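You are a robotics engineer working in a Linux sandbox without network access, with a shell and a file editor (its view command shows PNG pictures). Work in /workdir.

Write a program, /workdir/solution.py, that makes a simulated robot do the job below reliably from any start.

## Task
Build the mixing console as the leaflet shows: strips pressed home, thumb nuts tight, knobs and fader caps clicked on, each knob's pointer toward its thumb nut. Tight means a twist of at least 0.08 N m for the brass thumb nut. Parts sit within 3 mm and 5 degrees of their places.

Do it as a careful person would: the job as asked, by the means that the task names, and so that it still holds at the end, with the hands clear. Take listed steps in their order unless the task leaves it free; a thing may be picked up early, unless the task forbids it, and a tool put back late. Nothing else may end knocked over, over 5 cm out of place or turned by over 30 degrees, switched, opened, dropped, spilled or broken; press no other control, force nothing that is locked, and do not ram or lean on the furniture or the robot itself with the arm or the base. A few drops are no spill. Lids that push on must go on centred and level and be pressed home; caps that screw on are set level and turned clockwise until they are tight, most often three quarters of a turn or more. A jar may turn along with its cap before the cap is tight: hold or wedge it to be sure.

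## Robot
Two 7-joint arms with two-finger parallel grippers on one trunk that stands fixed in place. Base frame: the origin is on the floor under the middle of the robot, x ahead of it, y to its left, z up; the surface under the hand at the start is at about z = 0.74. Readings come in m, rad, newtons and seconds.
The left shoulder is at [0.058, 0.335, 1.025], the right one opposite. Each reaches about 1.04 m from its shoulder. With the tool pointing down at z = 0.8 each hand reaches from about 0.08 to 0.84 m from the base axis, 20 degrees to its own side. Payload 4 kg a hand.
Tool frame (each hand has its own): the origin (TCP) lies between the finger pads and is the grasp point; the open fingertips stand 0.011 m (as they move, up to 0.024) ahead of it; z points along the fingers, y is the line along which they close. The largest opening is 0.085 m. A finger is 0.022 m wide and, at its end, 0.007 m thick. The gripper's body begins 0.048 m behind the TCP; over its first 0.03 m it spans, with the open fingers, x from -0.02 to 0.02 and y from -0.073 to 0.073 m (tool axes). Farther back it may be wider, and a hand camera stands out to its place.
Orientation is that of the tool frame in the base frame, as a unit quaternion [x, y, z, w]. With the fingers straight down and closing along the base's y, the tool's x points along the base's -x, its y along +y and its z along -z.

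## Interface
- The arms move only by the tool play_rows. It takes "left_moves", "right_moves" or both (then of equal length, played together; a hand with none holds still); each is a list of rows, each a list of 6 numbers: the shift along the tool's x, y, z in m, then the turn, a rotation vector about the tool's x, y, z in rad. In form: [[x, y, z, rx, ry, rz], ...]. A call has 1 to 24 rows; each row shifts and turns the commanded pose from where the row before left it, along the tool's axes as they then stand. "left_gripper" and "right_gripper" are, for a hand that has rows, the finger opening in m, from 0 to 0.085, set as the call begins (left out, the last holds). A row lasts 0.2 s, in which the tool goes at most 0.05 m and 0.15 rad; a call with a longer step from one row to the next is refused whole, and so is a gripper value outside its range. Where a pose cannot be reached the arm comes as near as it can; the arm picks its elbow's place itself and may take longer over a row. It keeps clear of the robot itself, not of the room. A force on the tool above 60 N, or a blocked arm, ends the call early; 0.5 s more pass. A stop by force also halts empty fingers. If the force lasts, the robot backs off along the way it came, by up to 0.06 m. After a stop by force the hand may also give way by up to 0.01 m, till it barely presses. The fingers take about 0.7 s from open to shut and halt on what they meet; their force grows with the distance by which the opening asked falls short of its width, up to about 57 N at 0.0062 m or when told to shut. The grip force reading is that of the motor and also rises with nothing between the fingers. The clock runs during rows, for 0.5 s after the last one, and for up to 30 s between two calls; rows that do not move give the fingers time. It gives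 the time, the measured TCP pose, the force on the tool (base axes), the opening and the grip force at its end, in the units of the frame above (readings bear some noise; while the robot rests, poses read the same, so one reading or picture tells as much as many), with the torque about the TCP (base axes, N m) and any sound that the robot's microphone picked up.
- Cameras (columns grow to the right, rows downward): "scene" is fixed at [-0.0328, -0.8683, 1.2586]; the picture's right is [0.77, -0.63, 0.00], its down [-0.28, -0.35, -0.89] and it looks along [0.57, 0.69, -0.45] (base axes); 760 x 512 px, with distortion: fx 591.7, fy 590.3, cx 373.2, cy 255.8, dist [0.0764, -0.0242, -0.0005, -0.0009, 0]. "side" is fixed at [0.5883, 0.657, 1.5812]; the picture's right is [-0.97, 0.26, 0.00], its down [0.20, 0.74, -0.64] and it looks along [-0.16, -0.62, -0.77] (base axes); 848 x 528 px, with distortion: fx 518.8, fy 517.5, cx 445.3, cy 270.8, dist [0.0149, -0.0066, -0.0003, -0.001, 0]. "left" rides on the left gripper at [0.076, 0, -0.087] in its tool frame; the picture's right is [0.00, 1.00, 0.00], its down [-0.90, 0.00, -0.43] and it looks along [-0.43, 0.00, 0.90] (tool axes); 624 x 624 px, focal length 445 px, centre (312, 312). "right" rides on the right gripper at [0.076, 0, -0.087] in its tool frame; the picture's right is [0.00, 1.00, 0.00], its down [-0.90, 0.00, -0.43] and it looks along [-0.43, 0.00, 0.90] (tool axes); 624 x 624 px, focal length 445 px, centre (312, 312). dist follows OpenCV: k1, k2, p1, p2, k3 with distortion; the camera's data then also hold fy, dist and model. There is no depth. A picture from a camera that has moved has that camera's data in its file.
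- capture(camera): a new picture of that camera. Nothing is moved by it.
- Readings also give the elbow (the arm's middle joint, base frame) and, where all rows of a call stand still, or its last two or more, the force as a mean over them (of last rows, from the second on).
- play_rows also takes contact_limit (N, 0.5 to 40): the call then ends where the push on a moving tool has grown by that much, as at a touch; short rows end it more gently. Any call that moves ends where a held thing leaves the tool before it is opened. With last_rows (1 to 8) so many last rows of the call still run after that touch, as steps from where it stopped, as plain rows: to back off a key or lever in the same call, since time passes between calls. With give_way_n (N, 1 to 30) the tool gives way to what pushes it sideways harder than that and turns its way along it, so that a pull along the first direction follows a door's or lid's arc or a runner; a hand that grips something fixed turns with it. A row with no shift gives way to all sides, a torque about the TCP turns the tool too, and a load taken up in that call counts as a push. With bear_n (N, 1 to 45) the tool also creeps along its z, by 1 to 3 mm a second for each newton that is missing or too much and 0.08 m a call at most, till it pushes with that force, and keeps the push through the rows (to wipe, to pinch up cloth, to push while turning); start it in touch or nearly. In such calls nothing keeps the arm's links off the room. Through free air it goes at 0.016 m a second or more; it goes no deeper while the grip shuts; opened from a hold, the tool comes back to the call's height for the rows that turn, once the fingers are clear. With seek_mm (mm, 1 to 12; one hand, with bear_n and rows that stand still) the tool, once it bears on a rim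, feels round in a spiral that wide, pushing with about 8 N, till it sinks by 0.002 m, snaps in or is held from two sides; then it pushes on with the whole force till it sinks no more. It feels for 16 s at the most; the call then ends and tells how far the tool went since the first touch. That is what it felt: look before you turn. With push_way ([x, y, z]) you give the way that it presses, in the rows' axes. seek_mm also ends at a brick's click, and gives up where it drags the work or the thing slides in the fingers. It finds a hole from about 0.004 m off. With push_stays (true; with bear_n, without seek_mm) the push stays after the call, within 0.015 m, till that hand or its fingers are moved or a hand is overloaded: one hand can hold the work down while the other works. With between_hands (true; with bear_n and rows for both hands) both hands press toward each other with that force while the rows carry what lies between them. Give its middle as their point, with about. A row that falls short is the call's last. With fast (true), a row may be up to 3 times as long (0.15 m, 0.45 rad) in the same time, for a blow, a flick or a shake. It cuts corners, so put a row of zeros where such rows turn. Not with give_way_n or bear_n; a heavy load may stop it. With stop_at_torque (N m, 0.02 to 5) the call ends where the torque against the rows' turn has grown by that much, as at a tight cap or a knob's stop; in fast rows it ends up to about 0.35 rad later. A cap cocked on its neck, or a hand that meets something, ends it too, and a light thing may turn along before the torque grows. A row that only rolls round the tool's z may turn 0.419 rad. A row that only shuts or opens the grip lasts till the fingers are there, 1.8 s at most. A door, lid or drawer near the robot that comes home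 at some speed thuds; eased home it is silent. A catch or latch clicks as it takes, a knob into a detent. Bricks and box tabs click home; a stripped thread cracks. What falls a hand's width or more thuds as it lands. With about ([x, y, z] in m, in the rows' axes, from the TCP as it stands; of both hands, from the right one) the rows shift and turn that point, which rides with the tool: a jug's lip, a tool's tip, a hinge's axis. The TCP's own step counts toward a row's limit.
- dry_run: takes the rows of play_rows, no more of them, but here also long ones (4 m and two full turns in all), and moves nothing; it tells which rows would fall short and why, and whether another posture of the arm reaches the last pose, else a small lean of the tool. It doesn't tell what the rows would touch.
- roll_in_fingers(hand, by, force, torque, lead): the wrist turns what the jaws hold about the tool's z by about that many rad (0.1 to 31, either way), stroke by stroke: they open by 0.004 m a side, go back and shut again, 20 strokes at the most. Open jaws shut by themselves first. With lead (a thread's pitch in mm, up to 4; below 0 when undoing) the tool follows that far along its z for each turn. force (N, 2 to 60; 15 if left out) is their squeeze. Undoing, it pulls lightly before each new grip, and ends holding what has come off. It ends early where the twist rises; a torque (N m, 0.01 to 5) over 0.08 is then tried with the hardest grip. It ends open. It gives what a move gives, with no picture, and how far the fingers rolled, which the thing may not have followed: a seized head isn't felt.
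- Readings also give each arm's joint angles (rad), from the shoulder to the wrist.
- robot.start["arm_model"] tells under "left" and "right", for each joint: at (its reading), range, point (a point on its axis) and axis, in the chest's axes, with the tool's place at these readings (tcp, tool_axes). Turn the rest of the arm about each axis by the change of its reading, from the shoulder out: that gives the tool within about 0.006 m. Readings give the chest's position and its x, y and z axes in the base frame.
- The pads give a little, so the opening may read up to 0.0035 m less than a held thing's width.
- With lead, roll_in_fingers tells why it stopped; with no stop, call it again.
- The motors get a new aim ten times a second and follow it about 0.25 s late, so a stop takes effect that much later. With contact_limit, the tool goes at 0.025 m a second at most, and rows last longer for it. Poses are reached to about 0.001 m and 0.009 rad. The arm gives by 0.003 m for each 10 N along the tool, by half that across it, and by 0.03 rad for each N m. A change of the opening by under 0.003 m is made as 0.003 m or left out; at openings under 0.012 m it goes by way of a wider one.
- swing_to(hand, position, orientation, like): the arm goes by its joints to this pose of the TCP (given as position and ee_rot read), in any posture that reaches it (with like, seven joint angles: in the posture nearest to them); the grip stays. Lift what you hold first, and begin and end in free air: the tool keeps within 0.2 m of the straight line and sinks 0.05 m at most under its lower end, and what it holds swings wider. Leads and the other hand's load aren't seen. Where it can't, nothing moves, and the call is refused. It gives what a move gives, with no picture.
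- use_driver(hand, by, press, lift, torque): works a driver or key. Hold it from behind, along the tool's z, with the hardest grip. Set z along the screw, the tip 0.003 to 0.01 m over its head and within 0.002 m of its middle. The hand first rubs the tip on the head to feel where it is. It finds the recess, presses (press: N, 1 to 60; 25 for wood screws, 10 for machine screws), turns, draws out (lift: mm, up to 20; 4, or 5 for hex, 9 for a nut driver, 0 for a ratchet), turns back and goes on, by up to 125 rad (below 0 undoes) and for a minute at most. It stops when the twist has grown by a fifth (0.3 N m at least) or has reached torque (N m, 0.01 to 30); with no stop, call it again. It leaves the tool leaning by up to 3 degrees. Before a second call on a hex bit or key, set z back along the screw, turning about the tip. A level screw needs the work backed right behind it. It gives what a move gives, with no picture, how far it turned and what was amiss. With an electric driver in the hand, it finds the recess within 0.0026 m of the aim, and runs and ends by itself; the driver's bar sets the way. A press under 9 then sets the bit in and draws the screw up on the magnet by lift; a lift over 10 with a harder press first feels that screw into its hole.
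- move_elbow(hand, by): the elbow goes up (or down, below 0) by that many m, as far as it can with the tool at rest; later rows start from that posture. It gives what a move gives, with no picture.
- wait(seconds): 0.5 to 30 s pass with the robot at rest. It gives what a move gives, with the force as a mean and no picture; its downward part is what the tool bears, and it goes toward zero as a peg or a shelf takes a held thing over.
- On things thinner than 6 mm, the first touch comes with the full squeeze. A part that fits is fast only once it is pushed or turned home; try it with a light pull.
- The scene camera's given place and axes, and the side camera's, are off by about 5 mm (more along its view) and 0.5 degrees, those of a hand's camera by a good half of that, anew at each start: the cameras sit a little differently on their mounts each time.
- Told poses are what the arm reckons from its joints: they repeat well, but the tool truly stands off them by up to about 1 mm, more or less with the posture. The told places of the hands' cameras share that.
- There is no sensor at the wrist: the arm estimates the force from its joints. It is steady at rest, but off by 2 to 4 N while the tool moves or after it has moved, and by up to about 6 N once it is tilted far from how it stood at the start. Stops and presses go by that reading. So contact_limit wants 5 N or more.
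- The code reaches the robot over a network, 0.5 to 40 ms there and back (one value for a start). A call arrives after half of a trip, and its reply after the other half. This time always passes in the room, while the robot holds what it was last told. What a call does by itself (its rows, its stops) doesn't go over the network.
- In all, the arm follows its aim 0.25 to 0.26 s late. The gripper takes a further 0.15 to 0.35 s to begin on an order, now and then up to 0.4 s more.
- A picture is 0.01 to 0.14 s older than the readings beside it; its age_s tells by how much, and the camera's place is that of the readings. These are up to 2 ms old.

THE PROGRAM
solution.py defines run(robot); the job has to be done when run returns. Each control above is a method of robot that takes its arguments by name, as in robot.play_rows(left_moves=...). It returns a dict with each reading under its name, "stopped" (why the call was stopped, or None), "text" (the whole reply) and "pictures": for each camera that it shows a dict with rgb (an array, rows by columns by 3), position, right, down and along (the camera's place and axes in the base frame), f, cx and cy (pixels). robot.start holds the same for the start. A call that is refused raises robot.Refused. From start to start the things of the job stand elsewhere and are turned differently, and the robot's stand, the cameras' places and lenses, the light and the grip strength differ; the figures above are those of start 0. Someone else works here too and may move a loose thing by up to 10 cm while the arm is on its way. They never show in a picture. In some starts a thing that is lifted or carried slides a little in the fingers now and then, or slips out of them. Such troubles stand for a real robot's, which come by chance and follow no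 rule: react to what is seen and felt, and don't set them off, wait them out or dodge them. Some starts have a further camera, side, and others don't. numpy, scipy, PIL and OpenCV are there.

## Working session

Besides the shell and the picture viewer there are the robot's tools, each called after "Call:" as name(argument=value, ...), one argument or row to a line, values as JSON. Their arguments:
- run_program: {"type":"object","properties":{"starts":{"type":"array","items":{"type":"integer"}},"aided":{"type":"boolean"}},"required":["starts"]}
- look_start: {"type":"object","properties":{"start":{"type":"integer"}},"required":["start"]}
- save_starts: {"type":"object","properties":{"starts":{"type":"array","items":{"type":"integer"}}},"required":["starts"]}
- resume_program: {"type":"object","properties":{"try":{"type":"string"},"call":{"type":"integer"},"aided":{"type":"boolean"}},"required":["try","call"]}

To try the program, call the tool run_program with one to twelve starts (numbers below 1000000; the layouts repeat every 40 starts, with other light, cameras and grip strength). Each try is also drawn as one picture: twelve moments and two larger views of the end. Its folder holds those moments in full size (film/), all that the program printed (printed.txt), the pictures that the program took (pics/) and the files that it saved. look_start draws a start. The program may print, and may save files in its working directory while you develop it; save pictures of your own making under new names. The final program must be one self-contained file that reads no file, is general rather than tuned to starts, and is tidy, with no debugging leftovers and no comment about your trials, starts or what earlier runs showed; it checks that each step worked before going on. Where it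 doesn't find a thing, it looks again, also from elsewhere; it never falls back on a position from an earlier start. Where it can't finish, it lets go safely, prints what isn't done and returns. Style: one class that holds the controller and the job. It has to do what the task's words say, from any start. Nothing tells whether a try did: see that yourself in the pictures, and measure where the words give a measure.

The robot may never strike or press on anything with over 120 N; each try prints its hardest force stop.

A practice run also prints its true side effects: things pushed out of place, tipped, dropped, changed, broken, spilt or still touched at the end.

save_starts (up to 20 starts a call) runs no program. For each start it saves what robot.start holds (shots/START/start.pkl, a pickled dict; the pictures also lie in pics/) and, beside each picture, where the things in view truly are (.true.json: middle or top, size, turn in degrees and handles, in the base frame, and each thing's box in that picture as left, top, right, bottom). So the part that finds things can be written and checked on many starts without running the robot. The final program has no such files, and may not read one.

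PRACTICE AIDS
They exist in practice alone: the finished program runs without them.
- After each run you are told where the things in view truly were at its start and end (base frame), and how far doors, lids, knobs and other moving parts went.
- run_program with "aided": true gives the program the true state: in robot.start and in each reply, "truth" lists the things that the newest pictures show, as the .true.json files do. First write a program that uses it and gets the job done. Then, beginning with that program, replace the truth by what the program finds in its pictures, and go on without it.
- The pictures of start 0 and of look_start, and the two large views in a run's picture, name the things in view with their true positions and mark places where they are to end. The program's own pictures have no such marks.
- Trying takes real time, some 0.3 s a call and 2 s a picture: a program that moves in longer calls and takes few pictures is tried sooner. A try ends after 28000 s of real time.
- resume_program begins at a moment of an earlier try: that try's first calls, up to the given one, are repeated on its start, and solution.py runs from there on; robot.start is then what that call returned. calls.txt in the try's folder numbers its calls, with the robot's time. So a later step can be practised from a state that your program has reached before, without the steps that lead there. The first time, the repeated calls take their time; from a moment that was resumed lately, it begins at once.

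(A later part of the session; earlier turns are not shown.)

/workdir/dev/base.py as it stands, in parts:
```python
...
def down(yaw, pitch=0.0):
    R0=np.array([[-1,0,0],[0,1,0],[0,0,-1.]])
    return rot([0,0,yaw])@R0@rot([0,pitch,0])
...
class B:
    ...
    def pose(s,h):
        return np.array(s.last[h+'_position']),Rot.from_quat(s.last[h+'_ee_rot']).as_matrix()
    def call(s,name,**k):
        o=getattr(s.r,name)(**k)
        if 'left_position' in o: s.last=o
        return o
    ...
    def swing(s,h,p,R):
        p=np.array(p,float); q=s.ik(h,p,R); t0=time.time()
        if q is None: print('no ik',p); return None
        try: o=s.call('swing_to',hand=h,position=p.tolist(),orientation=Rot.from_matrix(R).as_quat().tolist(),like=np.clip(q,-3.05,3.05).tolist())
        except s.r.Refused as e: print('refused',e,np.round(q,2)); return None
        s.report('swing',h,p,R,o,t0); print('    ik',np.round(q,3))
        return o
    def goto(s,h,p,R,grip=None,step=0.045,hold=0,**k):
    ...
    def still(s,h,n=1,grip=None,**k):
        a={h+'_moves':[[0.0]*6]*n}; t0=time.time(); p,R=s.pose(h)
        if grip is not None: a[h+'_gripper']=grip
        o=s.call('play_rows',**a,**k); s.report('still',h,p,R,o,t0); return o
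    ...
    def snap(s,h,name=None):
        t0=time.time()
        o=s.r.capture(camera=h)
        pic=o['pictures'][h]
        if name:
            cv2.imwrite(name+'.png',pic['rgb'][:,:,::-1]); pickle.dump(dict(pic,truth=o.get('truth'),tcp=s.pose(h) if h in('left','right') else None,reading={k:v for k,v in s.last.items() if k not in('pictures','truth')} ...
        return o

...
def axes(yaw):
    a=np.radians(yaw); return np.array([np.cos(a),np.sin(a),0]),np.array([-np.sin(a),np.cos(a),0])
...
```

Call:
resume_program(
  try="runs/006_start0",
  call=22,
  aided=true,
)

```text
start 0: the program ran to its end; ended at 153 s after 83 calls; force stops 0; side effects: none; picture: runs/010_start0/film.png
truly, at the start (base frame, m): console frame middle [0.587, -0.094, 0.772], turned -89.0 degrees; red channel strip middle [0.434, -0.517, 0.76], turned 179.0 degrees; yellow channel strip middle [0.63, 0.101, 0.772], turned -89.0 degrees; green channel strip middle [0.419, 0.052, 0.76], turned 1.0 degrees; blue channel strip middle [0.626, -0.266, 0.772], turned -91.0 degrees; brass thumb nut middle [0.728, -0.361, 0.747], turned 172.0 degrees; brass thumb nut middle [0.556, -0.335, 0.747], turned -86.0 degrees; brass thumb nut middle [0.719, 0.194, 0.747], turned 16.0 degrees; brass thumb nut middle [0.614, 0.281, 0.747], turned 91.0 degrees; large red knob middle [0.436, 0.41, 0.749], turned -125.0 degrees; large yellow knob middle [0.519, -0.476, 0.749], turned 96.0 degrees; large green knob middle [0.447, -0.189, 0.749], turned -22.0 degrees; large blue knob middle [0.428, 0.354, 0.749], turned 124.0 degrees; small red knob middle [0.4, 0.23, 0.749], turned 87.0 degrees; small yellow knob middle [0.654, -0.451, 0.749], turned 99.0 degrees; small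 green knob middle [0.594, -0.529, 0.749], turned -52.0 degrees
truly, at the end (base frame, m): console frame middle [0.587, -0.094, 0.772], turned -89.0 degrees; red channel strip middle [0.595, -0.004, 0.783], turned -90.0 degrees; yellow channel strip middle [0.63, 0.101, 0.772], turned -89.0 degrees; green channel strip middle [0.419, 0.052, 0.76], turned 1.0 degrees; blue channel strip middle [0.596, -0.13, 0.783], turned -90.0 degrees; brass thumb nut middle [0.728, -0.361, 0.747], turned 172.0 degrees; brass thumb nut middle [0.617, -0.339, 0.747], turned -86.0 degrees; brass thumb nut middle [0.719, 0.194, 0.747], turned 16.0 degrees; brass thumb nut middle [0.614, 0.281, 0.747], turned 91.0 degrees; large red knob middle [0.436, 0.41, 0.749], turned -125.0 degrees; large yellow knob middle [0.519, -0.476, 0.749], turned 96.0 degrees; large green knob middle [0.447, -0.189, 0.749], turned -22.0 degrees; large blue knob middle [0.428, 0.354, 0.749], turned 124.0 degrees; small red knob middle [0.4, 0.23, 0.749], turned 87.0 degrees; small yellow knob middle [0.654, -0.451, 0.749], turned 99.0 degrees; small green knob middle [0.594, -0.529, 0.749], turned -52.0 degrees
 F [-0.9, -1.3, -0.9] M [-0.01, -0.16, 0.03] w 0.0067 q7 -0.642 t 104.6 ['stopped in row 5 (right hand): the force on the tool changed by as muc']
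## strip 0 1.5 [-0.3  0.2 37.5] F [-1.7, -0.5, -0.8] M [0.12, -0.02, 0.19] w 0.0067 q7 -0.635 t 107.7 ['stopped in row 5 (right hand): the force on the tool changed by as muc']
## strip 0 -1.5 [0.7 0.  0.8] F [-0.6, 1.1, 0.7] M [-0.19, -0.05, 0.15] w 0.0067 q7 -0.641 t 112.7 ['stopped in row 13 (right hand): the force on the tool changed by as mu']
## strip 0 3 [ 1.1  0.6 39.2] F [-0.1, -0.7, -0.6] M [-0.07, -0.06, -0.03] w 0.0067 q7 -0.632 t 116.0 ['stopped in row 5 (right hand): the force on the tool changed by as muc']
## strip 0 -3 [0.9 0.  0.8] F [3.2, 0.3, 1.0] M [-0.01, -0.2, 0.17] w 0.0067 q7 -0.646 t 121.5 []
## strip [-0.9 -0.1  0.8] F [-0.8, -0.1, -0.7] M [0.02, 0.11, 0.16] w 0.0067 q7 -0.641 t 126.9 ['stopped in row 13 (right hand): the force on the tool changed by as mu']
## press [-0.5 -0.1  0.7] F [-3.5, -0.3, 2.2] M [-0.02, 0.08, 0.15] w 0.0067 q7 -0.637 t 127.6 []
## press [-0.6 -0.2  0.7] F [-3.6, -0.3, 4.9] M [-0.03, 0.16, 0.13] w 0.0067 q7 -0.637 t 128.3 []
## press [-0.6 -0.2  0.7] F [-4.5, -0.7, 7.9] M [-0.05, 0.19, 0.14] w 0.0067 q7 -0.637 t 129.0 []
## press [-0.5 -0.1  0.6] F [-5.4, -1.4, 10.8] M [-0.1, 0.21, 0.14] w 0.0067 q7 -0.637 t 129.7 []
## press [-0.5 -0.   0.6] F [-6.3, -2.0, 13.8] M [-0.13, 0.27, 0.12] w 0.0067 q7 -0.639 t 130.4 []
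## press [-0.5  0.1  0.6] F [-7.1, -2.6, 16.8] M [-0.16, 0.31, 0.12] w 0.0067 q7 -0.639 t 131.1 []
## press [-0.5  0.2  0.5] F [-8.0, -3.3, 19.7] M [-0.21, 0.35, 0.13] w 0.0067 q7 -0.639 t 131.8 []
## press [-0.5  0.4  0.4] F [-9.1, -3.9, 22.6] M [-0.24, 0.34, 0.12] w 0.0067 q7 -0.639 t 132.5 []
## press [-0.9 -0.  -0.4] F [-10.0, -5.0, 25.1] M [-0.17, 0.48, -0.04] w 0.0067 q7 -0.637 t 133.2 ['heard: snap']
## unload [-0.9 -0.  -0.4] F [-2.0, 0.7, -0.9] M [0.0, 0.12, 0.01] w 0.0067 q7 -0.637 t 133.9 []
## up [-0.4 -0.5 80.9] F [0.3, 0.0, -1.0] M [0.06, 0.23, 0.18] w 0.0259 q7 -0.616 t 136.7 []
    ik [-0.139  0.606 -0.2    1.568  0.137  0.982 -0.888]
{'name': 'brass thumb nut', 'centre': [0.556, -0.335, 0.747], 'size': [0.021, 0.02, 0.015], 'yaw': -86.0, 'tilt': 0, 'foot_top_z': [0.74, 0.755]}
## grip nut [0.5 0.1 0.8] F [0.2, 0.1, 1.4] M [-0.01, -0.03, 0.19] w 0.0 q7 -0.902 t 144.9 []
## nut 4 0 [-0.3  0.4  7.1] F [0.1, 0.4, 0.3] M [0.05, -0.06, 0.05] w 0.0 q7 -2.023 t 153.4 ['stopped in row 10 (right hand): the force on the tool changed by as mu']
```

```bash
cd /workdir; cat runs/010_start0/printed.txt | cut -c1-190 | sed 's/: the force on the tool changed by as.*//'
```

```text
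1 [-0.36128038  1.13496077 -0.2         1.09669399  0.30295098  1.60715673  0.09732254] [ 0.7770276  -0.01356307 -0.62932039]
-1 [-0.36125728  1.13486953 -0.2         1.0968512   0.30291911  1.60709597 -3.04431617] [-0.7770276   0.01356307  0.62932039]
    ik [-0.357  0.934 -0.2    1.009  0.276  1.886 -2.985]
## at tab [ 0.3 -0.3  0.5] F [0.7, 2.6, -0.1] M [-0.15, 0.18, 0.43] w 0.0339 q7 -2.875 t 61.5 []
## grip [0.3 0.  0.7] F [0.0, 0.3, 0.3] M [-0.07, 0.0, 0.17] w 0.024 q7 -2.878 t 62.6 []
## lift [-0.3  0.2 59.5] F [1.5, 1.2, -2.2] M [-0.12, 0.16, -0.06] w 0.024 q7 -2.875 t 63.7 []
## turned [-0.2 -1.  40.2] F [0.6, -0.5, -2.7] M [0.16, 0.11, 0.06] w 0.024 q7 -2.117 t 66.7 []
## near [0.4 0.5 5.7] F [0.2, -1.0, -1.5] M [0.26, 0.24, 0.21] w 0.024 q7 -2.107 t 67.6 []
## down [ 0.9 -0.5  0.6] F [1.0, -0.8, -0.2] M [0.39, 0.14, 0.17] w 0.024 q7 -2.101 t 69.4 ['stopped in row 5 (right hand)
## open [0.1 0.1 0.5] F [1.3, -0.7, -0.5] M [0.05, 0.22, 0.05] w 0.0365 q7 -2.101 t 70.7 []
    ik [-0.608  0.529 -0.2    1.7    0.126  0.926 -1.23 ]
## grip [-0.2  0.2 -0.3] F [0.4, 0.1, 0.2] M [0.24, 0.13, -0.03] w 0.0067 q7 -1.229 t 79.8 []
    ik [ 0.475  0.828 -0.2    1.049  0.153  1.278 -0.643]
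## hover [-0.1  0.2 49.8] F [1.2, 0.0, -1.3] M [-0.02, 0.16, 0.02] w 0.0067 q7 -0.642 t 85.4 []
## strip 0 0 [-0.5 -0.2  0.9] F [-2.6, -1.6, 1.8] M [0.07, 0.42, 0.03] w 0.0067 q7 -0.651 t 89.5 []
## strip 1.5 0 [-0.2  0.4 36.3] F [-1.8, 0.1, -0.7] M [0.08, -0.04, 0.15] w 0.0067 q7 -0.649 t 92.9 ['stopped in row 6 (right hand)
## strip -1.5 0 [-0.2 -1.2  1. ] F [0.4, -0.8, -1.3] M [-0.01, 0.17, -0.01] w 0.0067 q7 -0.646 t 97.9 ['stopped in row 13 (right hand)
## strip 3 0 [ 0.6  1.3 37. ] F [-0.6, 0.3, -0.3] M [-0.02, -0.01, 0.08] w 0.0067 q7 -0.637 t 101.4 ['stopped in row 6 (right hand)
## strip -3 0 [ 0.1 -0.8 37.8] F [-0.9, -1.3, -0.9] M [-0.01, -0.16, 0.03] w 0.0067 q7 -0.642 t 104.6 ['stopped in row 5 (right hand)
## strip 0 1.5 [-0.3  0.2 37.5] F [-1.7, -0.5, -0.8] M [0.12, -0.02, 0.19] w 0.0067 q7 -0.635 t 107.7 ['stopped in row 5 (right hand)
## strip 0 -1.5 [0.7 0.  0.8] F [-0.6, 1.1, 0.7] M [-0.19, -0.05, 0.15] w 0.0067 q7 -0.641 t 112.7 ['stopped in row 13 (right hand)
## strip 0 3 [ 1.1  0.6 39.2] F [-0.1, -0.7, -0.6] M [-0.07, -0.06, -0.03] w 0.0067 q7 -0.632 t 116.0 ['stopped in row 5 (right hand)
## strip 0 -3 [0.9 0.  0.8] F [3.2, 0.3, 1.0] M [-0.01, -0.2, 0.17] w 0.0067 q7 -0.646 t 121.5 []
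## strip [-0.9 -0.1  0.8] F [-0.8, -0.1, -0.7] M [0.02, 0.11, 0.16] w 0.0067 q7 -0.641 t 126.9 ['stopped in row 13 (right hand)
## press [-0.5 -0.1  0.7] F [-3.5, -0.3, 2.2] M [-0.02, 0.08, 0.15] w 0.0067 q7 -0.637 t 127.6 []
## press [-0.6 -0.2  0.7] F [-3.6, -0.3, 4.9] M [-0.03, 0.16, 0.13] w 0.0067 q7 -0.637 t 128.3 []
## press [-0.6 -0.2  0.7] F [-4.5, -0.7, 7.9] M [-0.05, 0.19, 0.14] w 0.0067 q7 -0.637 t 129.0 []
## press [-0.5 -0.1  0.6] F [-5.4, -1.4, 10.8] M [-0.1, 0.21, 0.14] w 0.0067 q7 -0.637 t 129.7 []
## press [-0.5 -0.   0.6] F [-6.3, -2.0, 13.8] M [-0.13, 0.27, 0.12] w 0.0067 q7 -0.639 t 130.4 []
## press [-0.5  0.1  0.6] F [-7.1, -2.6, 16.8] M [-0.16, 0.31, 0.12] w 0.0067 q7 -0.639 t 131.1 []
## press [-0.5  0.2  0.5] F [-8.0, -3.3, 19.7] M [-0.21, 0.35, 0.13] w 0.0067 q7 -0.639 t 131.8 []
## press [-0.5  0.4  0.4] F [-9.1, -3.9, 22.6] M [-0.24, 0.34, 0.12] w 0.0067 q7 -0.639 t 132.5 []
## press [-0.9 -0.  -0.4] F [-10.0, -5.0, 25.1] M [-0.17, 0.48, -0.04] w 0.0067 q7 -0.637 t 133.2 ['heard: snap']
## unload [-0.9 -0.  -0.4] F [-2.0, 0.7, -0.9] M [0.0, 0.12, 0.01] w 0.0067 q7 -0.637 t 133.9 []
## up [-0.4 -0.5 80.9] F [0.3, 0.0, -1.0] M [0.06, 0.23, 0.18] w 0.0259 q7 -0.616 t 136.7 []
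    ik [-0.139  0.606 -0.2    1.568  0.137  0.982 -0.888]
{'name': 'brass thumb nut', 'centre': [0.556, -0.335, 0.747], 'size': [0.021, 0.02, 0.015], 'yaw': -86.0, 'tilt': 0, 'foot_top_z': [0.74, 0.755]}
## grip nut [0.5 0.1 0.8] F [0.2, 0.1, 1.4] M [-0.01, -0.03, 0.19] w 0.0 q7 -0.902 t 144.9 []
## nut 4 0 [-0.3  0.4  7.1] F [0.1, 0.4, 0.3] M [0.05, -0.06, 0.05] w 0.0 q7 -2.023 t 153.4 ['stopped in row 10 (right hand)
```

```bash
cd /workdir; grep -n "136.7\|133.9" runs/010_start0/calls.txt; cat > dev/exp_phys2.py <<'EOF'
def brief(b,o,h,tag,ref=None):
    p,R=b.pose(h); cx,cy=axes(-89.26); d=(p-(0 if ref is None else ref))*1000; F=np.array(o[h+'_wrist_force'])
    print('##',tag,np.round([d@cx,d@cy,d[2]],1),'F',np.round([F@cx,F@cy,F[2]],1),'Mz',o[h+'_moment'][2],'w',o[h+'_width'],'q7',o[h+'_joint angles'][6],'t',o['time_s'],[l[:18]+l[30:52] if l.startswith('stopped in') else l for l in o['text'].split('\n') if not l.startswith(('left','right','chest','time_s'))])
def pick(b,h,name,P,R,z=0.768):
    P=np.array([*P,z]); b.swing(h,P+0.12*Z,R)
    for k in range(2):
        b.goto(h,P+0.15*Z,R,grip=0.04); T=b.snap(h)['truth']
        T=T['things'] if isinstance(T,dict) else T
        T=[t for t in T if name in t['name']]
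        if T: P[:2]=min(T,key=lambda t:np.linalg.norm(t['centre']-P))['centre'][:2]
        b.goto(h,P+0.04*Z,R,hold=1); b.goto(h,P,R,step=0.02); o=b.still(h,1,0.0); brief(b,o,h,'grip '+name,P)
        if o[h+'_width']>0.01: break
    b.goto(h,P+0.11*Z,R)
def exact(b,h,Q,R):
    for k in range(4):
        b.goto(h,Q,R,hold=1)
        if np.linalg.norm((b.pose(h)[0]-Q)[:2])<0.0005: break
def offsets(b,h,tag,P,R,top,L,stop=None):
    cx,cy=axes(-89.26)
    for dx,dy in L:
        Q=P+(dx*cx+dy*cy)/1000
        exact(b,h,Q+top*Z,R); o=b.goto(h,Q-0.001*Z,R,step=0.002,contact_limit=6); brief(b,o,h,tag+' %s %s'%(dx,dy),P)
        if (dx,dy)==L[-1]: break
        b.goto(h,b.pose(h)[0]*[1,1,0]+(P[2]+top)*Z,R)
def press(b,h,P,step=0.003):
    for i in range(10):
        o=b.call('play_rows',**{h+'_moves':[[0,0,step,0,0,0]]}); brief(b,o,h,'press',P)
        if 'snap' in o['text']: break
    o=b.call('play_rows',**{h+'_moves':[[0,0,-step*(i+1),0,0,0]]}); brief(b,o,h,'unload',P)
def run(robot):
    b=B(robot); h='right'; b.report=lambda *a:None
    cx,cy=axes(-89.26); C=np.array([0.587,-0.094,0.74])-0.0004*cx
    S=C-0.09*cx+0.0093*cy+0.01*Z; S4=S+0.126*cx
    L=[(4,0),(-4,0),(0,4),(0,-4),(3,0),(-3,0),(0,3),(0,-3),(2,0),(-2,0),(0,2),(0,-2),(0,0)]
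    pick(b,h,'nut',[0.556,-0.335],down(np.radians(135)))
    P=S+0.076*cy+(0.043+0.028)*Z; R=down(np.radians(90.74))
    b.goto(h,P+0.06*Z,R); b.goto(h,P+0.025*Z,R,hold=2); b.snap(h,'n1')
    offsets(b,h,'nut',P,R,0.017,L); b.snap(h,'n2')
    # own strokes, fingertips above the cheek
    brief(b,b.still(h,1,0.028),h,'open',P)
    Q=P.copy(); Q[2]=0.8295; b.goto(h,Q,R)
    def roll(a,n,dz=0,**k): return b.call('play_rows',right_moves=[[0,0,dz/n,0,0,a/n]]*n,**k)
    q7=b.last['right_joint angles'][6]; o=roll(0.3,1); sg=np.sign(o['right_joint angles'][6]-q7); brief(b,o,h,'sign',P)
    a=(-sg*2.5-o['right_joint angles'][6])*sg; brief(b,roll(a,13),h,'back',P)
    for k in range(9):
        brief(b,b.still(h,1,0.018),h,'grip',P)
        o=roll(5.0,13,0.0008,stop_at_torque=0.3); brief(b,o,h,'turn',P)
        if k in(0,6): b.snap(h,'n3_%d'%k)
        st=o['stopped']
        brief(b,b.still(h,1,0.028),h,'open',P)
        if st and k>5: break
        a=(-sg*2.5-b.last['right_joint angles'][6])*sg; brief(b,roll(a,13,-0.0008),h,'back',P)
    brief(b,b.call('roll_in_fingers',hand=h,by=4.0,force=20,torque=0.15,lead=1.0),h,'roll',P)
    p,R=b.pose(h); b.goto(h,p+0.07*Z,R); b.snap(h,'n4')
    # small blue knob on bay 4
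    pick(b,h,'zzz',[0.6035,-0.3697],down(np.radians(176.5)))
    P=S4+0.009*cy+(0.043+0.030)*Z; R=down(np.radians(180.74))
    b.goto(h,P+0.06*Z,R); b.goto(h,P+0.025*Z,R,hold=2); b.snap(h,'k1')
    offsets(b,h,'knob',P,R,0.014,L); press(b,h,P,0.002)
    b.still(h,1,0.026); b.goto(h,P+0.05*Z,R); b.snap(h,'k2')
    pick(b,h,'zzz',[0.4123,-0.3737],down(np.radians(107.5)))
    b.snap(h,'c0')
EOF
cat dev/base.py dev/exp_phys2.py > solution.py; grep -n "0.4125" dev/*.py runs/006_start0/*.py 2>/dev/null | head; ls runs/006_start0 | head -80 | tr '\n' ' '
```

```text
87:87 133.9 s play_rows
89:89 136.7 s play_rows
90:90 136.7 s capture
runs/006_start0/solution.py:133:    p=np.array([0.4125,-0.3738,0.768]); R=down(np.radians(67))
a0.pkl a0.png a1.pkl a1.png a2.pkl a2.png a3.pkl a3.png a4.pkl a4.png a5.pkl a5.png a6.pkl a6.png a7.pkl a7.png b0.pkl b0.png b1.pkl b1.png b2.pkl b2.png b3.pkl b3.png b40.pkl b40.png b41.pkl b41.png b42.pkl b42.png b5.pkl b5.png c0.pkl c0.png c1.pkl c1.png c2.pkl c2.png c3.pkl c3.png c4.pkl c4.png c5.pkl c5.png calls.txt d0.pkl d0.png d1.pkl d1.png d2.pkl d2.png d3.pkl d3.png d4.pkl d4.png d5.pkl d5.png e0.pkl e0.png film film.png pics printed.txt solution.py 
```

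```bash
cd /workdir; python - <<'EOF'
s=open('dev/exp_phys2.py').read()
s=s.replace("""    pick(b,h,'zzz',[0.4123,-0.3737],down(np.radians(107.5)))
    b.snap(h,'c0')
""","""    pick(b,h,'zzz',[0.4123,-0.3737],down(np.radians(67)))
    b.snap(h,'c0')
    P=S-0.067*cy+(0.043+0.030)*Z; R=down(np.radians(180.74))
    b.swing(h,P+0.06*Z,R); b.goto(h,P+0.025*Z,R,hold=2); b.snap(h,'c1')
    offsets(b,h,'cap',P-0.002*Z,R,0.014,L); press(b,h,P,0.002)
    b.still(h,1,0.026); b.goto(h,P+0.05*Z,R); b.snap(h,'c2')
""")
open('dev/exp_phys2.py','w').write(s)
EOF
cat dev/base.py dev/exp_phys2.py > solution.py
```

```text
(no output)
```

Call:
resume_program(
  try="runs/010_start0",
  call=89,
  aided=true,
)

```text
start 0: the program ran to its end; ended at 508 s after 267 calls; force stops 0; side effects: none; picture: runs/011_start0/film.png
truly, at the start (base frame, m): console frame middle [0.587, -0.094, 0.772], turned -89.0 degrees; red channel strip middle [0.434, -0.517, 0.76], turned 179.0 degrees; yellow channel strip middle [0.63, 0.101, 0.772], turned -89.0 degrees; green channel strip middle [0.419, 0.052, 0.76], turned 1.0 degrees; blue channel strip middle [0.626, -0.266, 0.772], turned -91.0 degrees; brass thumb nut middle [0.728, -0.361, 0.747], turned 172.0 degrees; brass thumb nut middle [0.556, -0.335, 0.747], turned -86.0 degrees; brass thumb nut middle [0.719, 0.194, 0.747], turned 16.0 degrees; brass thumb nut middle [0.614, 0.281, 0.747], turned 91.0 degrees; large red knob middle [0.436, 0.41, 0.749], turned -125.0 degrees; large yellow knob middle [0.519, -0.476, 0.749], turned 96.0 degrees; large green knob middle [0.447, -0.189, 0.749], turned -22.0 degrees; large blue knob middle [0.428, 0.354, 0.749], turned 124.0 degrees; small red knob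 middle [0.4, 0.23, 0.749], turned 87.0 degrees; small yellow knob middle [0.654, -0.451, 0.749], turned 99.0 degrees; small green knob middle [0.594, -0.529, 0.749], turned -52.0 degrees
truly, at the end (base frame, m): console frame middle [0.587, -0.094, 0.772], turned -89.0 degrees; red channel strip middle [0.594, -0.003, 0.784], turned -89.0 degrees; yellow channel strip middle [0.63, 0.101, 0.772], turned -89.0 degrees; green channel strip middle [0.419, 0.052, 0.76], turned 1.0 degrees; blue channel strip middle [0.596, -0.13, 0.783], turned -90.0 degrees; brass thumb nut middle [0.728, -0.361, 0.747], turned 172.0 degrees; brass thumb nut middle [0.593, -0.129, 0.804], turned 81.0 degrees; brass thumb nut middle [0.719, 0.194, 0.747], turned 16.0 degrees; brass thumb nut middle [0.614, 0.281, 0.747], turned 91.0 degrees; large red knob middle [0.436, 0.41, 0.749], turned -125.0 degrees; large yellow knob middle [0.519, -0.476, 0.749], turned 96.0 degrees; large green knob middle [0.447, -0.189, 0.749], turned -22.0 degrees; large blue knob middle [0.428, 0.354, 0.749], turned 124.0 degrees; small red knob middle [0.4, 0.23, 0.749], turned 87.0 degrees; small yellow knob middle [0.654, -0.451, 0.749], turned 99.0 degrees; small green knob middle [0.594, -0.529, 0.749], turned -52.0 degrees
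 4 0 [ 4.3  0.  10.1] F [ 0.3 -0.2 -0.4] Mz 0.19 w 0.0141 q7 -0.707 t 453.5 ['stopped in row 6 ( the force on the tool']
## cap -4 0 [-4.4  0.2  9.9] F [ 1.  -0.7  1.3] Mz 0.05 w 0.0141 q7 -0.716 t 456.7 ['stopped in row 6 ( the force on the tool']
## cap 0 4 [-0.3  4.  10. ] F [ 0.3 -0.3 -0.4] Mz 0.21 w 0.0141 q7 -0.705 t 459.9 ['stopped in row 5 ( the force on the tool']
## cap 0 -4 [-0.4 -4.  10. ] F [-0.1  0.1  1.1] Mz 0.17 w 0.0141 q7 -0.714 t 464.0 ['stopped in row 5 ( the force on the tool']
## cap 3 0 [2.9 0.1 9.9] F [ 0.8 -0.3  0.2] Mz 0.17 w 0.0141 q7 -0.705 t 467.3 ['stopped in row 6 ( the force on the tool']
## cap -3 0 [-3.3 -0.1 10.2] F [ 0.9 -1.   0.1] Mz 0.04 w 0.0141 q7 -0.71 t 471.3 ['stopped in row 5 ( the force on the tool']
## cap 0 3 [-0.   3.4 10.1] F [-1.2 -1.9  0.9] Mz 0.26 w 0.0141 q7 -0.702 t 474.4 ['stopped in row 5 ( the force on the tool']
## cap 0 -3 [-0.4 -2.5 10. ] F [-1.3  0.9 -0.5] Mz 0.18 w 0.0141 q7 -0.703 t 478.5 ['stopped in row 5 ( the force on the tool']
## cap 2 0 [ 2.1 -0.3 10.1] F [ 0.7 -0.1 -0.5] Mz 0.14 w 0.0141 q7 -0.71 t 481.7 ['stopped in row 6 ( the force on the tool']
## cap -2 0 [-2.3  0.3 10. ] F [ 0.7 -0.2  2.6] Mz 0.1 w 0.0141 q7 -0.707 t 485.0 ['stopped in row 6 ( the force on the tool']
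## cap 0 2 [-0.3  2.6 10. ] F [-0.1  0.3  0.5] Mz 0.09 w 0.0141 q7 -0.693 t 488.2 ['stopped in row 5 ( the force on the tool']
## cap 0 -2 [ 0.1 -1.1  8.7] F [-1.1  1.7 -1. ] Mz 0.07 w 0.0141 q7 -0.698 t 494.3 ['stopped in row 6 ( the force on the tool']
## cap 0 0 [ 0.3 -0.5  9.1] F [ 0.   0.  -0.8] Mz 0.15 w 0.0141 q7 -0.696 t 498.6 ['stopped in row 7 ( the force on the tool']
## press [ 0.3 -0.4  7. ] F [-0.1 -2.2  2.3] Mz 0.14 w 0.0141 q7 -0.695 t 499.3 []
## press [ 0.2 -0.5  3.9] F [ 0.1 -2.   1.2] Mz 0.2 w 0.0141 q7 -0.695 t 500.0 []
## press [ 0.2 -0.6  1.9] F [-0.2 -1.9  2.5] Mz 0.19 w 0.0141 q7 -0.695 t 500.7 []
## press [ 0.1 -0.5  0.9] F [ 0.1 -3.   4.8] Mz 0.22 w 0.0141 q7 -0.695 t 501.4 []
## press [ 0.1 -0.5  0.8] F [ 1.  -4.2  8.8] Mz 0.21 w 0.0141 q7 -0.695 t 502.1 []
## press [ 0.1 -0.5  0.8] F [ 1.4 -4.7 10.4] Mz 0.22 w 0.0141 q7 -0.696 t 502.9 []
## press [ 0.  -0.6  0.7] F [ 2.  -5.8 13.7] Mz 0.22 w 0.0141 q7 -0.696 t 503.6 []
## press [-0.2 -0.6  0.7] F [ 2.8 -6.7 16.9] Mz 0.22 w 0.0141 q7 -0.696 t 504.3 []
## press [ 0.  -1.  -0.2] F [ 1.8 -7.9 19. ] Mz 0.09 w 0.0141 q7 -0.696 t 505.0 ['heard: snap']
## unload [ 0.4 -0.1  6.2] F [-2.1 -1.4 -1.7] Mz 0.17 w 0.0141 q7 -0.698 t 505.9 ['heard: pop']
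```

```bash
cd /workdir; grep '##' runs/011_start0/printed.txt | cut -c4-170
```

```text
grip nut [-0.2  0.4 -0.4] F [-1.   0.7 -0.5] Mz -0.05 w 0.0 q7 -0.892 t 143.8 []
grip nut [0.  0.1 0.4] F [-1.   0.2  1.1] Mz 0.05 w 0.0 q7 -0.866 t 148.9 []
nut 4 0 [ 4.1 -0.2  7.1] F [0.8 0.2 0.7] Mz 0.02 w 0.0 q7 -2.025 t 159.6 ['stopped in row 9 ( the force on the tool']
nut -4 0 [-3.2 -0.1  7.3] F [0. 0. 1.] Mz 0.1 w 0.0 q7 -2.035 t 164.4 ['stopped in row 9 ( the force on the tool']
nut 0 4 [-0.4  4.2  7.2] F [ 0.1 -0.2  0.7] Mz 0.11 w 0.0 q7 -2.028 t 169.4 ['stopped in row 10 : the force on the too']
nut 0 -4 [ 0.7 -4.6  7.3] F [-0.4 -1.9  0.7] Mz -0.04 w 0.0 q7 -2.039 t 175.0 ['stopped in row 8 ( the force on the tool']
nut 3 0 [2.4 0.  7.4] F [0.2 0.3 1.1] Mz 0.12 w 0.0 q7 -2.025 t 181.6 ['stopped in row 9 ( the force on the tool']
nut -3 0 [-3.5  0.5  7.2] F [-0.1 -1.   0.4] Mz 0.16 w 0.0 q7 -2.03 t 185.4 ['stopped in row 8 ( the force on the tool']
nut 0 3 [0.5 2.5 7.3] F [ 1.3 -0.   1. ] Mz 0.15 w 0.0 q7 -2.025 t 192.3 ['stopped in row 9 ( the force on the tool']
nut 0 -3 [-0.1 -3.2  7.4] F [-0.7  1.4  1.9] Mz 0.17 w 0.0 q7 -2.028 t 196.2 ['stopped in row 8 ( the force on the tool']
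nut 2 0 [1.8 0.5 7. ] F [-0.2 -0.9  0.9] Mz 0.23 w 0.0 q7 -2.021 t 200.2 ['stopped in row 10 : the force on the too']
nut -2 0 [-1.9 -0.3  7.1] F [1.4 0.2 1.4] Mz 0.18 w 0.0 q7 -2.028 t 205.2 ['stopped in row 9 ( the force on the tool']
nut 0 2 [0.5 2.1 7.2] F [-0.1 -0.3  1.3] Mz 0.15 w 0.0 q7 -2.021 t 209.0 ['stopped in row 8 ( the force on the tool']
nut 0 -2 [-0.1 -1.5  7.2] F [ 0.4 -0.6  1.4] Mz 0.18 w 0.0 q7 -2.025 t 213.2 ['stopped in row 10 : the force on the too']
nut 0 0 [-0.4 -0.   7.1] F [ 1.5 -0.8  1.6] Mz 0.08 w 0.0 q7 -2.026 t 219.8 ['stopped in row 9 ( the force on the tool']
open [-0.4 -0.   7. ] F [ 1.4 -0.9  1.1] Mz 0.1 w 0.0282 q7 -2.026 t 221.1 []
sign [ 1.  -0.   7.8] F [-0.2 -0.5 -1. ] Mz 0.08 w 0.0282 q7 -2.246 t 222.6 []
back [0.4 0.2 8.6] F [ 0.9 -0.4 -0.9] Mz 0.05 w 0.0282 q7 2.22 t 227.8 []
grip [0.5 0.2 8.3] F [ 1.   0.6 -0.4] Mz 0.07 w 0.0179 q7 2.22 t 228.7 []
turn [ 0.7 -0.5  6.7] F [-0.2  0.1 -0.4] Mz 0.04 w 0.0179 q7 -2.347 t 234.1 []
open [ 0.5 -0.4  7.6] F [ 0.2 -0.4 -0.4] Mz -0.05 w 0.0282 q7 -2.347 t 235.3 []
back [0.8 0.3 9.8] F [-0.2 -0.4 -0.6] Mz 0.09 w 0.0282 q7 2.035 t 241.1 []
grip [ 0.8 -0.2  8.5] F [ 0.7  0.6 -0.1] Mz 0.12 w 0.0179 q7 2.032 t 242.9 []
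turn [ 0.3 -0.1  7.2] F [-1.2  0.5  1. ] Mz 0.14 w 0.0179 q7 -2.484 t 248.2 []
open [ 0.2 -0.1  7.3] F [-0.9  0.4  0.8] Mz 0.17 w 0.0282 q7 -2.484 t 249.3 []
back [0.8 0.4 8.3] F [ 1.  -0.4 -1.2] Mz 0.03 w 0.0282 q7 2.026 t 254.4 []
grip [0.7 0.2 9.2] F [ 1.2 -0.9 -1. ] Mz 0.07 w 0.0179 q7 2.026 t 255.5 []
turn [0.7 0.2 7.2] F [0.3 1.3 1.3] Mz 0.11 w 0.0179 q7 -2.473 t 260.7 []
open [ 0.5 -0.   7.1] F [0.5 1.4 1.4] Mz 0.07 w 0.0282 q7 -2.471 t 261.9 []
back [ 1.  -0.4  8.3] F [ 0.4  1.6 -0.5] Mz 0.19 w 0.0282 q7 2.0 t 267.0 []
grip [ 0.9 -0.4  8.3] F [-0.3  1.5 -0.1] Mz 0.24 w 0.0179 q7 2.0 t 268.1 []
turn [ 0.1 -0.4  7.5] F [0.2 1.  0.1] Mz -0.03 w 0.0179 q7 -2.496 t 273.4 []
open [ 0.5 -0.2  7.5] F [ 0.7  1.3 -0.5] Mz 0.02 w 0.0282 q7 -2.496 t 274.5 []
back [ 0.6 -0.   9.1] F [ 0.6 -1.7  0.2] Mz 0.07 w 0.0282 q7 1.957 t 279.7 []
grip [ 0.6 -0.   9.1] F [-0.2 -1.4 -0.2] Mz 0.21 w 0.0179 q7 1.957 t 280.8 []
turn [ 0.1 -0.3  7.8] F [ 1.3 -1.  -1.9] Mz 0.05 w 0.0179 q7 -2.501 t 285.9 []
open [ 0.5 -0.3  7.4] F [ 1.5  0.1 -1.8] Mz 0.05 w 0.0282 q7 -2.501 t 287.0 []
back [0.4 0.1 8.8] F [ 0.5  0.9 -0.8] Mz 0.0 w 0.0282 q7 1.962 t 292.2 []
grip [ 0.4 -0.1  8.7] F [ 0.8  0.3 -0.8] Mz 0.11 w 0.0179 q7 1.962 t 293.1 []
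turn [0.6 0.3 7.3] F [ 1.   0.6 -0.5] Mz 0.05 w 0.0179 q7 -2.501 t 298.4 []
open [0.7 0.3 7.2] F [ 0.8  0.5 -0.6] Mz 0.0 w 0.0282 q7 -2.501 t 299.3 []
back [ 0.2 -0.   9.3] F [ 0.2 -1.2 -0.6] Mz 0.06 w 0.0282 q7 1.962 t 304.4 []
grip [0.2 0.1 9.2] F [-0.4 -0.6  0.9] Mz -0.01 w 0.0179 q7 1.953 t 305.6 []
turn [ 1.  -0.1  6.8] F [ 0.7 -1.  -0.8] Mz 0.12 w 0.0179 q7 -2.499 t 310.7 []
open [ 0.7 -0.2  7. ] F [ 0.9 -1.2  0.1] Mz 0.1 w 0.0282 q7 -2.499 t 312.2 []
back [ 0.9 -0.3  8.7] F [ 0.6 -1.  -0.1] Mz 0.18 w 0.0282 q7 1.963 t 317.4 []
grip [ 1.  -0.2  8.7] F [ 0.8 -0.1 -0.5] Mz 0.16 w 0.0179 q7 1.965 t 318.5 []
turn [-0.2  0.2  6.9] F [ 1.1 -0.2 -0.3] Mz 0.15 w 0.0179 q7 -2.501 t 323.6 []
open [0.2 0.1 7.1] F [-0.5 -0.3 -0.6] Mz 0.1 w 0.0282 q7 -2.503 t 324.7 []
back [ 0.8 -0.3  8.6] F [ 0.7 -0.3 -1.5] Mz -0.08 w 0.0282 q7 1.965 t 329.9 []
grip [0.4 0.2 8.9] F [ 0.4  0.4 -0.7] Mz 0.12 w 0.0179 q7 1.969 t 331.0 []
turn [0.2 0.1 7.3] F [ 0.2  0.7 -0.3] Mz 0.09 w 0.0179 q7 -2.499 t 336.2 []
open [ 0.8 -0.7  7.4] F [1.6 0.6 0.3] Mz 0.15 w 0.0282 q7 -2.494 t 337.3 []
back [ 0.6 -0.2  8.5] F [-1.   0.4 -0.5] Mz -0.06 w 0.0282 q7 1.958 t 342.4 []
roll [ 0.9 -0.1  8.8] F [-0.1  0.4  0.4] Mz 0.1 w 0.0 q7 1.96 t 344.7 ['fingers rolled: 0.0', 'strokes: 0', 'stopped: the jaws are shut, and hold nothing']
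grip zzz [ 3.9  3.5 10. ] F [ 4.9  0.2 15.5] Mz 0.14 w 0.0 q7 -0.106 t 358.1 []
grip zzz [0.1 0.7 1.1] F [-2.   0.3  1.5] Mz -0.08 w 0.0198 q7 -0.098 t 363.1 []
knob 4 0 [ 4.5  0.3 11.2] F [ 1.5 -0.2  0.2] Mz 0.09 w 0.0198 q7 -0.433 t 370.4 ['stopped in row 5 ( the force on the tool']
knob -4 0 [-4.   0.1 11.1] F [ 0.4 -1.1  0.6] Mz 0.18 w 0.0198 q7 -0.433 t 375.2 ['stopped in row 4 ( the force on the tool']
knob 0 4 [0.2 4.2 1.1] F [-0.2 -0.8  0.6] Mz 0.14 w 0.0198 q7 -0.438 t 379.4 ['stopped in row 8 ( the force on the tool']
knob 0 -4 [-0.2 -3.6 11.3] F [ 0.3 -1.8 -0.2] Mz 0.11 w 0.0198 q7 -0.443 t 382.4 ['stopped in row 5 ( the force on the tool']
knob 3 0 [ 2.5  0.3 11.1] F [-0.  -1.1  1.1] Mz 0.25 w 0.0198 q7 -0.435 t 386.5 ['stopped in row 5 ( the force on the tool']
knob -3 0 [-2.5  0.3 11.4] F [-0.  -1.1  0.5] Mz 0.17 w 0.0198 q7 -0.44 t 390.4 ['stopped in row 5 ( the force on the tool']
knob 0 3 [0.4 4.2 1.3] F [ 1.9  4.8 -0.5] Mz 0.2 w 0.0198 q7 -0.435 t 397.1 ['stopped in row 8 ( the force on the tool']
knob 0 -3 [ 0.2 -3.3 11. ] F [1.5 0.6 0.3] Mz 0.11 w 0.0198 q7 -0.438 t 403.1 ['stopped in row 5 ( the force on the tool']
knob 2 0 [ 2.5 -0.2 11.3] F [0.9 0.3 1.6] Mz 0.13 w 0.0198 q7 -0.431 t 408.8 ['stopped in row 4 ( the force on the tool']
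knob -2 0 [-2.5 -0.5 11.1] F [-0.6 -0.4  0.7] Mz 0.14 w 0.0198 q7 -0.438 t 414.7 ['stopped in row 5 ( the force on the tool']
knob 0 2 [-0.1  2.2 11.1] F [ 0.1 -0.6  1.5] Mz -0.05 w 0.0198 q7 -0.426 t 417.9 ['stopped in row 5 ( the force on the tool']
knob 0 -2 [ 0.3 -2.4 11.1] F [-0.3  0.8  0.6] Mz 0.22 w 0.0198 q7 -0.428 t 421.0 ['stopped in row 5 ( the force on the tool']
knob 0 0 [-0.1  0.6 10.9] F [-0.  -1.4  1. ] Mz 0.14 w 0.0198 q7 -0.424 t 424.1 ['stopped in row 5 ( the force on the tool']
press [-0.1  0.6 10.9] F [ 0.3 -2.2  3.7] Mz 0.15 w 0.0198 q7 -0.424 t 424.8 []
press [-0.1  0.7 10.9] F [ 0.8 -3.2  6.8] Mz 0.16 w 0.0198 q7 -0.424 t 425.5 []
press [-0.1  0.7 10.9] F [ 1.2 -4.2  9.9] Mz 0.14 w 0.0198 q7 -0.424 t 426.2 []
press [-0.1  0.8 10.9] F [ 1.7 -5.4 13. ] Mz 0.14 w 0.0198 q7 -0.424 t 426.9 []
press [-0.1  0.8 10.9] F [ 2.1 -6.4 16.1] Mz 0.15 w 0.0198 q7 -0.424 t 427.6 []
press [-0.1  0.9 10.9] F [ 1.5 -6.2 18.8] Mz 0.15 w 0.0198 q7 -0.424 t 428.4 []
press [-0.1  0.9 10.9] F [ 2.  -7.2 21.8] Mz 0.11 w 0.0198 q7 -0.424 t 429.1 []
press [-0.1  1.  10.9] F [ 2.5 -8.2 24.9] Mz 0.15 w 0.0198 q7 -0.424 t 429.8 []
press [-0.1  1.1 10.9] F [ 3.  -9.3 28. ] Mz 0.17 w 0.0198 q7 -0.424 t 430.5 []
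press [-0.2  0.7  9.3] F [ 4.3 -8.4 28.1] Mz 0.17 w 0.0198 q7 -0.426 t 431.2 []
unload [ 0.6  0.1 10.9] F [-0.4 -0.3 -0.2] Mz 0.0 w 0.0198 q7 -0.422 t 431.9 []
grip zzz [ 0.4 -0.5 -0.3] F [-0.8 -0.2  1.6] Mz 0.12 w 0.0141 q7 -2.011 t 444.2 []
cap 4 0 [ 4.3  0.  10.1] F [ 0.3 -0.2 -0.4] Mz 0.19 w 0.0141 q7 -0.707 t 453.5 ['stopped in row 6 ( the force on the tool']
cap -4 0 [-4.4  0.2  9.9] F [ 1.  -0.7  1.3] Mz 0.05 w 0.0141 q7 -0.716 t 456.7 ['stopped in row 6 ( the force on the tool']
cap 0 4 [-0.3  4.  10. ] F [ 0.3 -0.3 -0.4] Mz 0.21 w 0.0141 q7 -0.705 t 459.9 ['stopped in row 5 ( the force on the tool']
cap 0 -4 [-0.4 -4.  10. ] F [-0.1  0.1  1.1] Mz 0.17 w 0.0141 q7 -0.714 t 464.0 ['stopped in row 5 ( the force on the tool']
cap 3 0 [2.9 0.1 9.9] F [ 0.8 -0.3  0.2] Mz 0.17 w 0.0141 q7 -0.705 t 467.3 ['stopped in row 6 ( the force on the tool']
cap -3 0 [-3.3 -0.1 10.2] F [ 0.9 -1.   0.1] Mz 0.04 w 0.0141 q7 -0.71 t 471.3 ['stopped in row 5 ( the force on the tool']
cap 0 3 [-0.   3.4 10.1] F [-1.2 -1.9  0.9] Mz 0.26 w 0.0141 q7 -0.702 t 474.4 ['stopped in row 5 ( the force on the tool']
cap 0 -3 [-0.4 -2.5 10. ] F [-1.3  0.9 -0.5] Mz 0.18 w 0.0141 q7 -0.703 t 478.5 ['stopped in row 5 ( the force on the tool']
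cap 2 0 [ 2.1 -0.3 10.1] F [ 0.7 -0.1 -0.5] Mz 0.14 w 0.0141 q7 -0.71 t 481.7 ['stopped in row 6 ( the force on the tool']
cap -2 0 [-2.3  0.3 10. ] F [ 0.7 -0.2  2.6] Mz 0.1 w 0.0141 q7 -0.707 t 485.0 ['stopped in row 6 ( the force on the tool']
cap 0 2 [-0.3  2.6 10. ] F [-0.1  0.3  0.5] Mz 0.09 w 0.0141 q7 -0.693 t 488.2 ['stopped in row 5 ( the force on the tool']
cap 0 -2 [ 0.1 -1.1  8.7] F [-1.1  1.7 -1. ] Mz 0.07 w 0.0141 q7 -0.698 t 494.3 ['stopped in row 6 ( the force on the tool']
cap 0 0 [ 0.3 -0.5  9.1] F [ 0.   0.  -0.8] Mz 0.15 w 0.0141 q7 -0.696 t 498.6 ['stopped in row 7 ( the force on the tool']
press [ 0.3 -0.4  7. ] F [-0.1 -2.2  2.3] Mz 0.14 w 0.0141 q7 -0.695 t 499.3 []
press [ 0.2 -0.5  3.9] F [ 0.1 -2.   1.2] Mz 0.2 w 0.0141 q7 -0.695 t 500.0 []
press [ 0.2 -0.6  1.9] F [-0.2 -1.9  2.5] Mz 0.19 w 0.0141 q7 -0.695 t 500.7 []
press [ 0.1 -0.5  0.9] F [ 0.1 -3.   4.8] Mz 0.22 w 0.0141 q7 -0.695 t 501.4 []
press [ 0.1 -0.5  0.8] F [ 1.  -4.2  8.8] Mz 0.21 w 0.0141 q7 -0.695 t 502.1 []
press [ 0.1 -0.5  0.8] F [ 1.4 -4.7 10.4] Mz 0.22 w 0.0141 q7 -0.696 t 502.9 []
press [ 0.  -0.6  0.7] F [ 2.  -5.8 13.7] Mz 0.22 w 0.0141 q7 -0.696 t 503.6 []
press [-0.2 -0.6  0.7] F [ 2.8 -6.7 16.9] Mz 0.22 w 0.0141 q7 -0.696 t 504.3 []
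press [ 0.  -1.  -0.2] F [ 1.8 -7.9 19. ] Mz 0.09 w 0.0141 q7 -0.696 t 505.0 ['heard: snap']
unload [ 0.4 -0.1  6.2] F [-2.1 -1.4 -1.7] Mz 0.17 w 0.0141 q7 -0.698 t 505.9 ['heard: pop']
```

```bash
cd /workdir; python - <<'EOF'
s=open('dev/exp_phys2.py').read()
s=s[:s.index('def run(robot)')]
s+='''
def pick2(b,h,P,R,z=0.768):
    P=np.array([*P,z]); b.swing(h,P+0.12*Z,R); b.goto(h,P+0.04*Z,R,grip=0.04,hold=1); b.goto(h,P,R,step=0.02); o=b.still(h,1,0.0); brief(b,o,h,'grip',P); b.goto(h,P+0.11*Z,R)
    return o[h+'_width']
def touch(b,h,tag,Q,R,top=0.012):
    b.goto(h,Q+top*Z,R,hold=1); o=b.goto(h,Q-0.008*Z,R,step=0.002,contact_limit=6); print('## touch',tag,round(b.pose(h)[0][2]-0.024-0.74,4),o['stopped'] is not None); b.goto(h,b.pose(h)[0]*[1,1,0]+0.86*Z,R)
def run(robot):
    b=B(robot); h='right'; b.report=lambda *a:None
    cx,cy=axes(-89.26); C=np.array([0.587,-0.094,0.74])-0.0004*cx
    S=C-0.09*cx+0.0093*cy+0.01*Z; S4=S+0.126*cx
    R=down(np.radians(180.74)); b.still(h,1,0.0)
    touch(b,h,'cheek',C-0.119*cx+0.085*cy+0.088*Z,R)
    touch(b,h,'deck',C-0.027*cx-0.09*cy+0.074*Z,R)
    touch(b,h,'plate',S+0.06*cy+0.067*Z,down(np.radians(90.74)))
    touch(b,h,'tab',S-0.023*cy+0.089*Z,R)
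    touch(b,h,'lever',S-0.067*cy+0.076*Z,R)
    touch(b,h,'shaft',S+0.009*cy+0.078*Z,R)
    touch(b,h,'table',np.array([0.4,-0.27,0.764]),R)
    pick2(b,h,[0.556,-0.335],down(np.radians(135)))
    b.still(h,1,0.04)
    pick2(b,h,[0.728,-0.361],down(np.radians(135)))
    P=S+0.076*cy+(0.043+0.028)*Z; R=down(np.radians(90.74))
    b.goto(h,P+0.06*Z,R); b.goto(h,P+0.025*Z,R,hold=2); b.snap(h,'n1')
    offsets(b,h,'nut',P,R,0.017,[(0,0),(1,0),(-1,0),(0,1),(0,-1),(2,0),(-2,0),(0,2),(0,-2),(2,2)]); b.snap(h,'n2')
    brief(b,b.still(h,3,bear_n=10,seek_mm=5),h,'seek',P)
    for k in range(4):
        o=b.call('roll_in_fingers',hand=h,by=12.0,force=20,torque=0.15,lead=1.0); brief(b,o,h,'roll',P); b.snap(h,'n3_%d'%k)
        if 'stopped' in o['text']: break
    p,R=b.pose(h); b.goto(h,p+0.07*Z,R); b.snap(h,'n4')
    # large yellow knob is not for these strips; use red cap and small blue knob
    pick2(b,h,[0.4123,-0.3737],down(np.radians(67)))
    P=S-0.067*cy+(0.043+0.030)*Z; R=down(np.radians(180.74))
    b.swing(h,P+0.06*Z,R); b.goto(h,P+0.025*Z,R,hold=2); b.snap(h,'c1')
    offsets(b,h,'cap',P,R,0.014,[(2,2)])
    brief(b,b.still(h,3,bear_n=10,seek_mm=5),h,'seek',P)
    brief(b,b.still(h,1,0.026),h,'open',P); brief(b,b.goto(h,P+0.04*Z,R),h,'up',P); b.snap(h,'c2')
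    b.still(h,1,0.0); Q=S-0.067*cy+0.085*Z
    brief(b,b.goto(h,Q+0.01*Z,R),h,'over',Q); brief(b,b.goto(h,Q-0.006*Z,R,step=0.002,contact_limit=6),h,'top',Q); press(b,h,Q)
    b.goto(h,P+0.05*Z,R,grip=0.04); b.snap(h,'c3')
    # slide the console by a divider
    Q=C-0.027*cx-0.0*cy+0.062*Z; b.goto(h,Q+0.07*Z,R,grip=0.025); b.goto(h,Q,R,step=0.02); brief(b,b.still(h,1,0.0),h,'divider',Q); b.snap(h,'d0')
    for k in range(1,5): brief(b,b.goto(h,Q-0.01*k*cy,R,step=0.005),h,'drag',Q)
    brief(b,b.still(h,1,0.025),h,'open',Q); p,R=b.pose(h); b.goto(h,p+0.1*Z,R); b.snap(h,'d1')
'''
open('dev/exp_phys3.py','w').write(s)
EOF
cat dev/base.py dev/exp_phys3.py > solution.py
```

```text
(no output)
```

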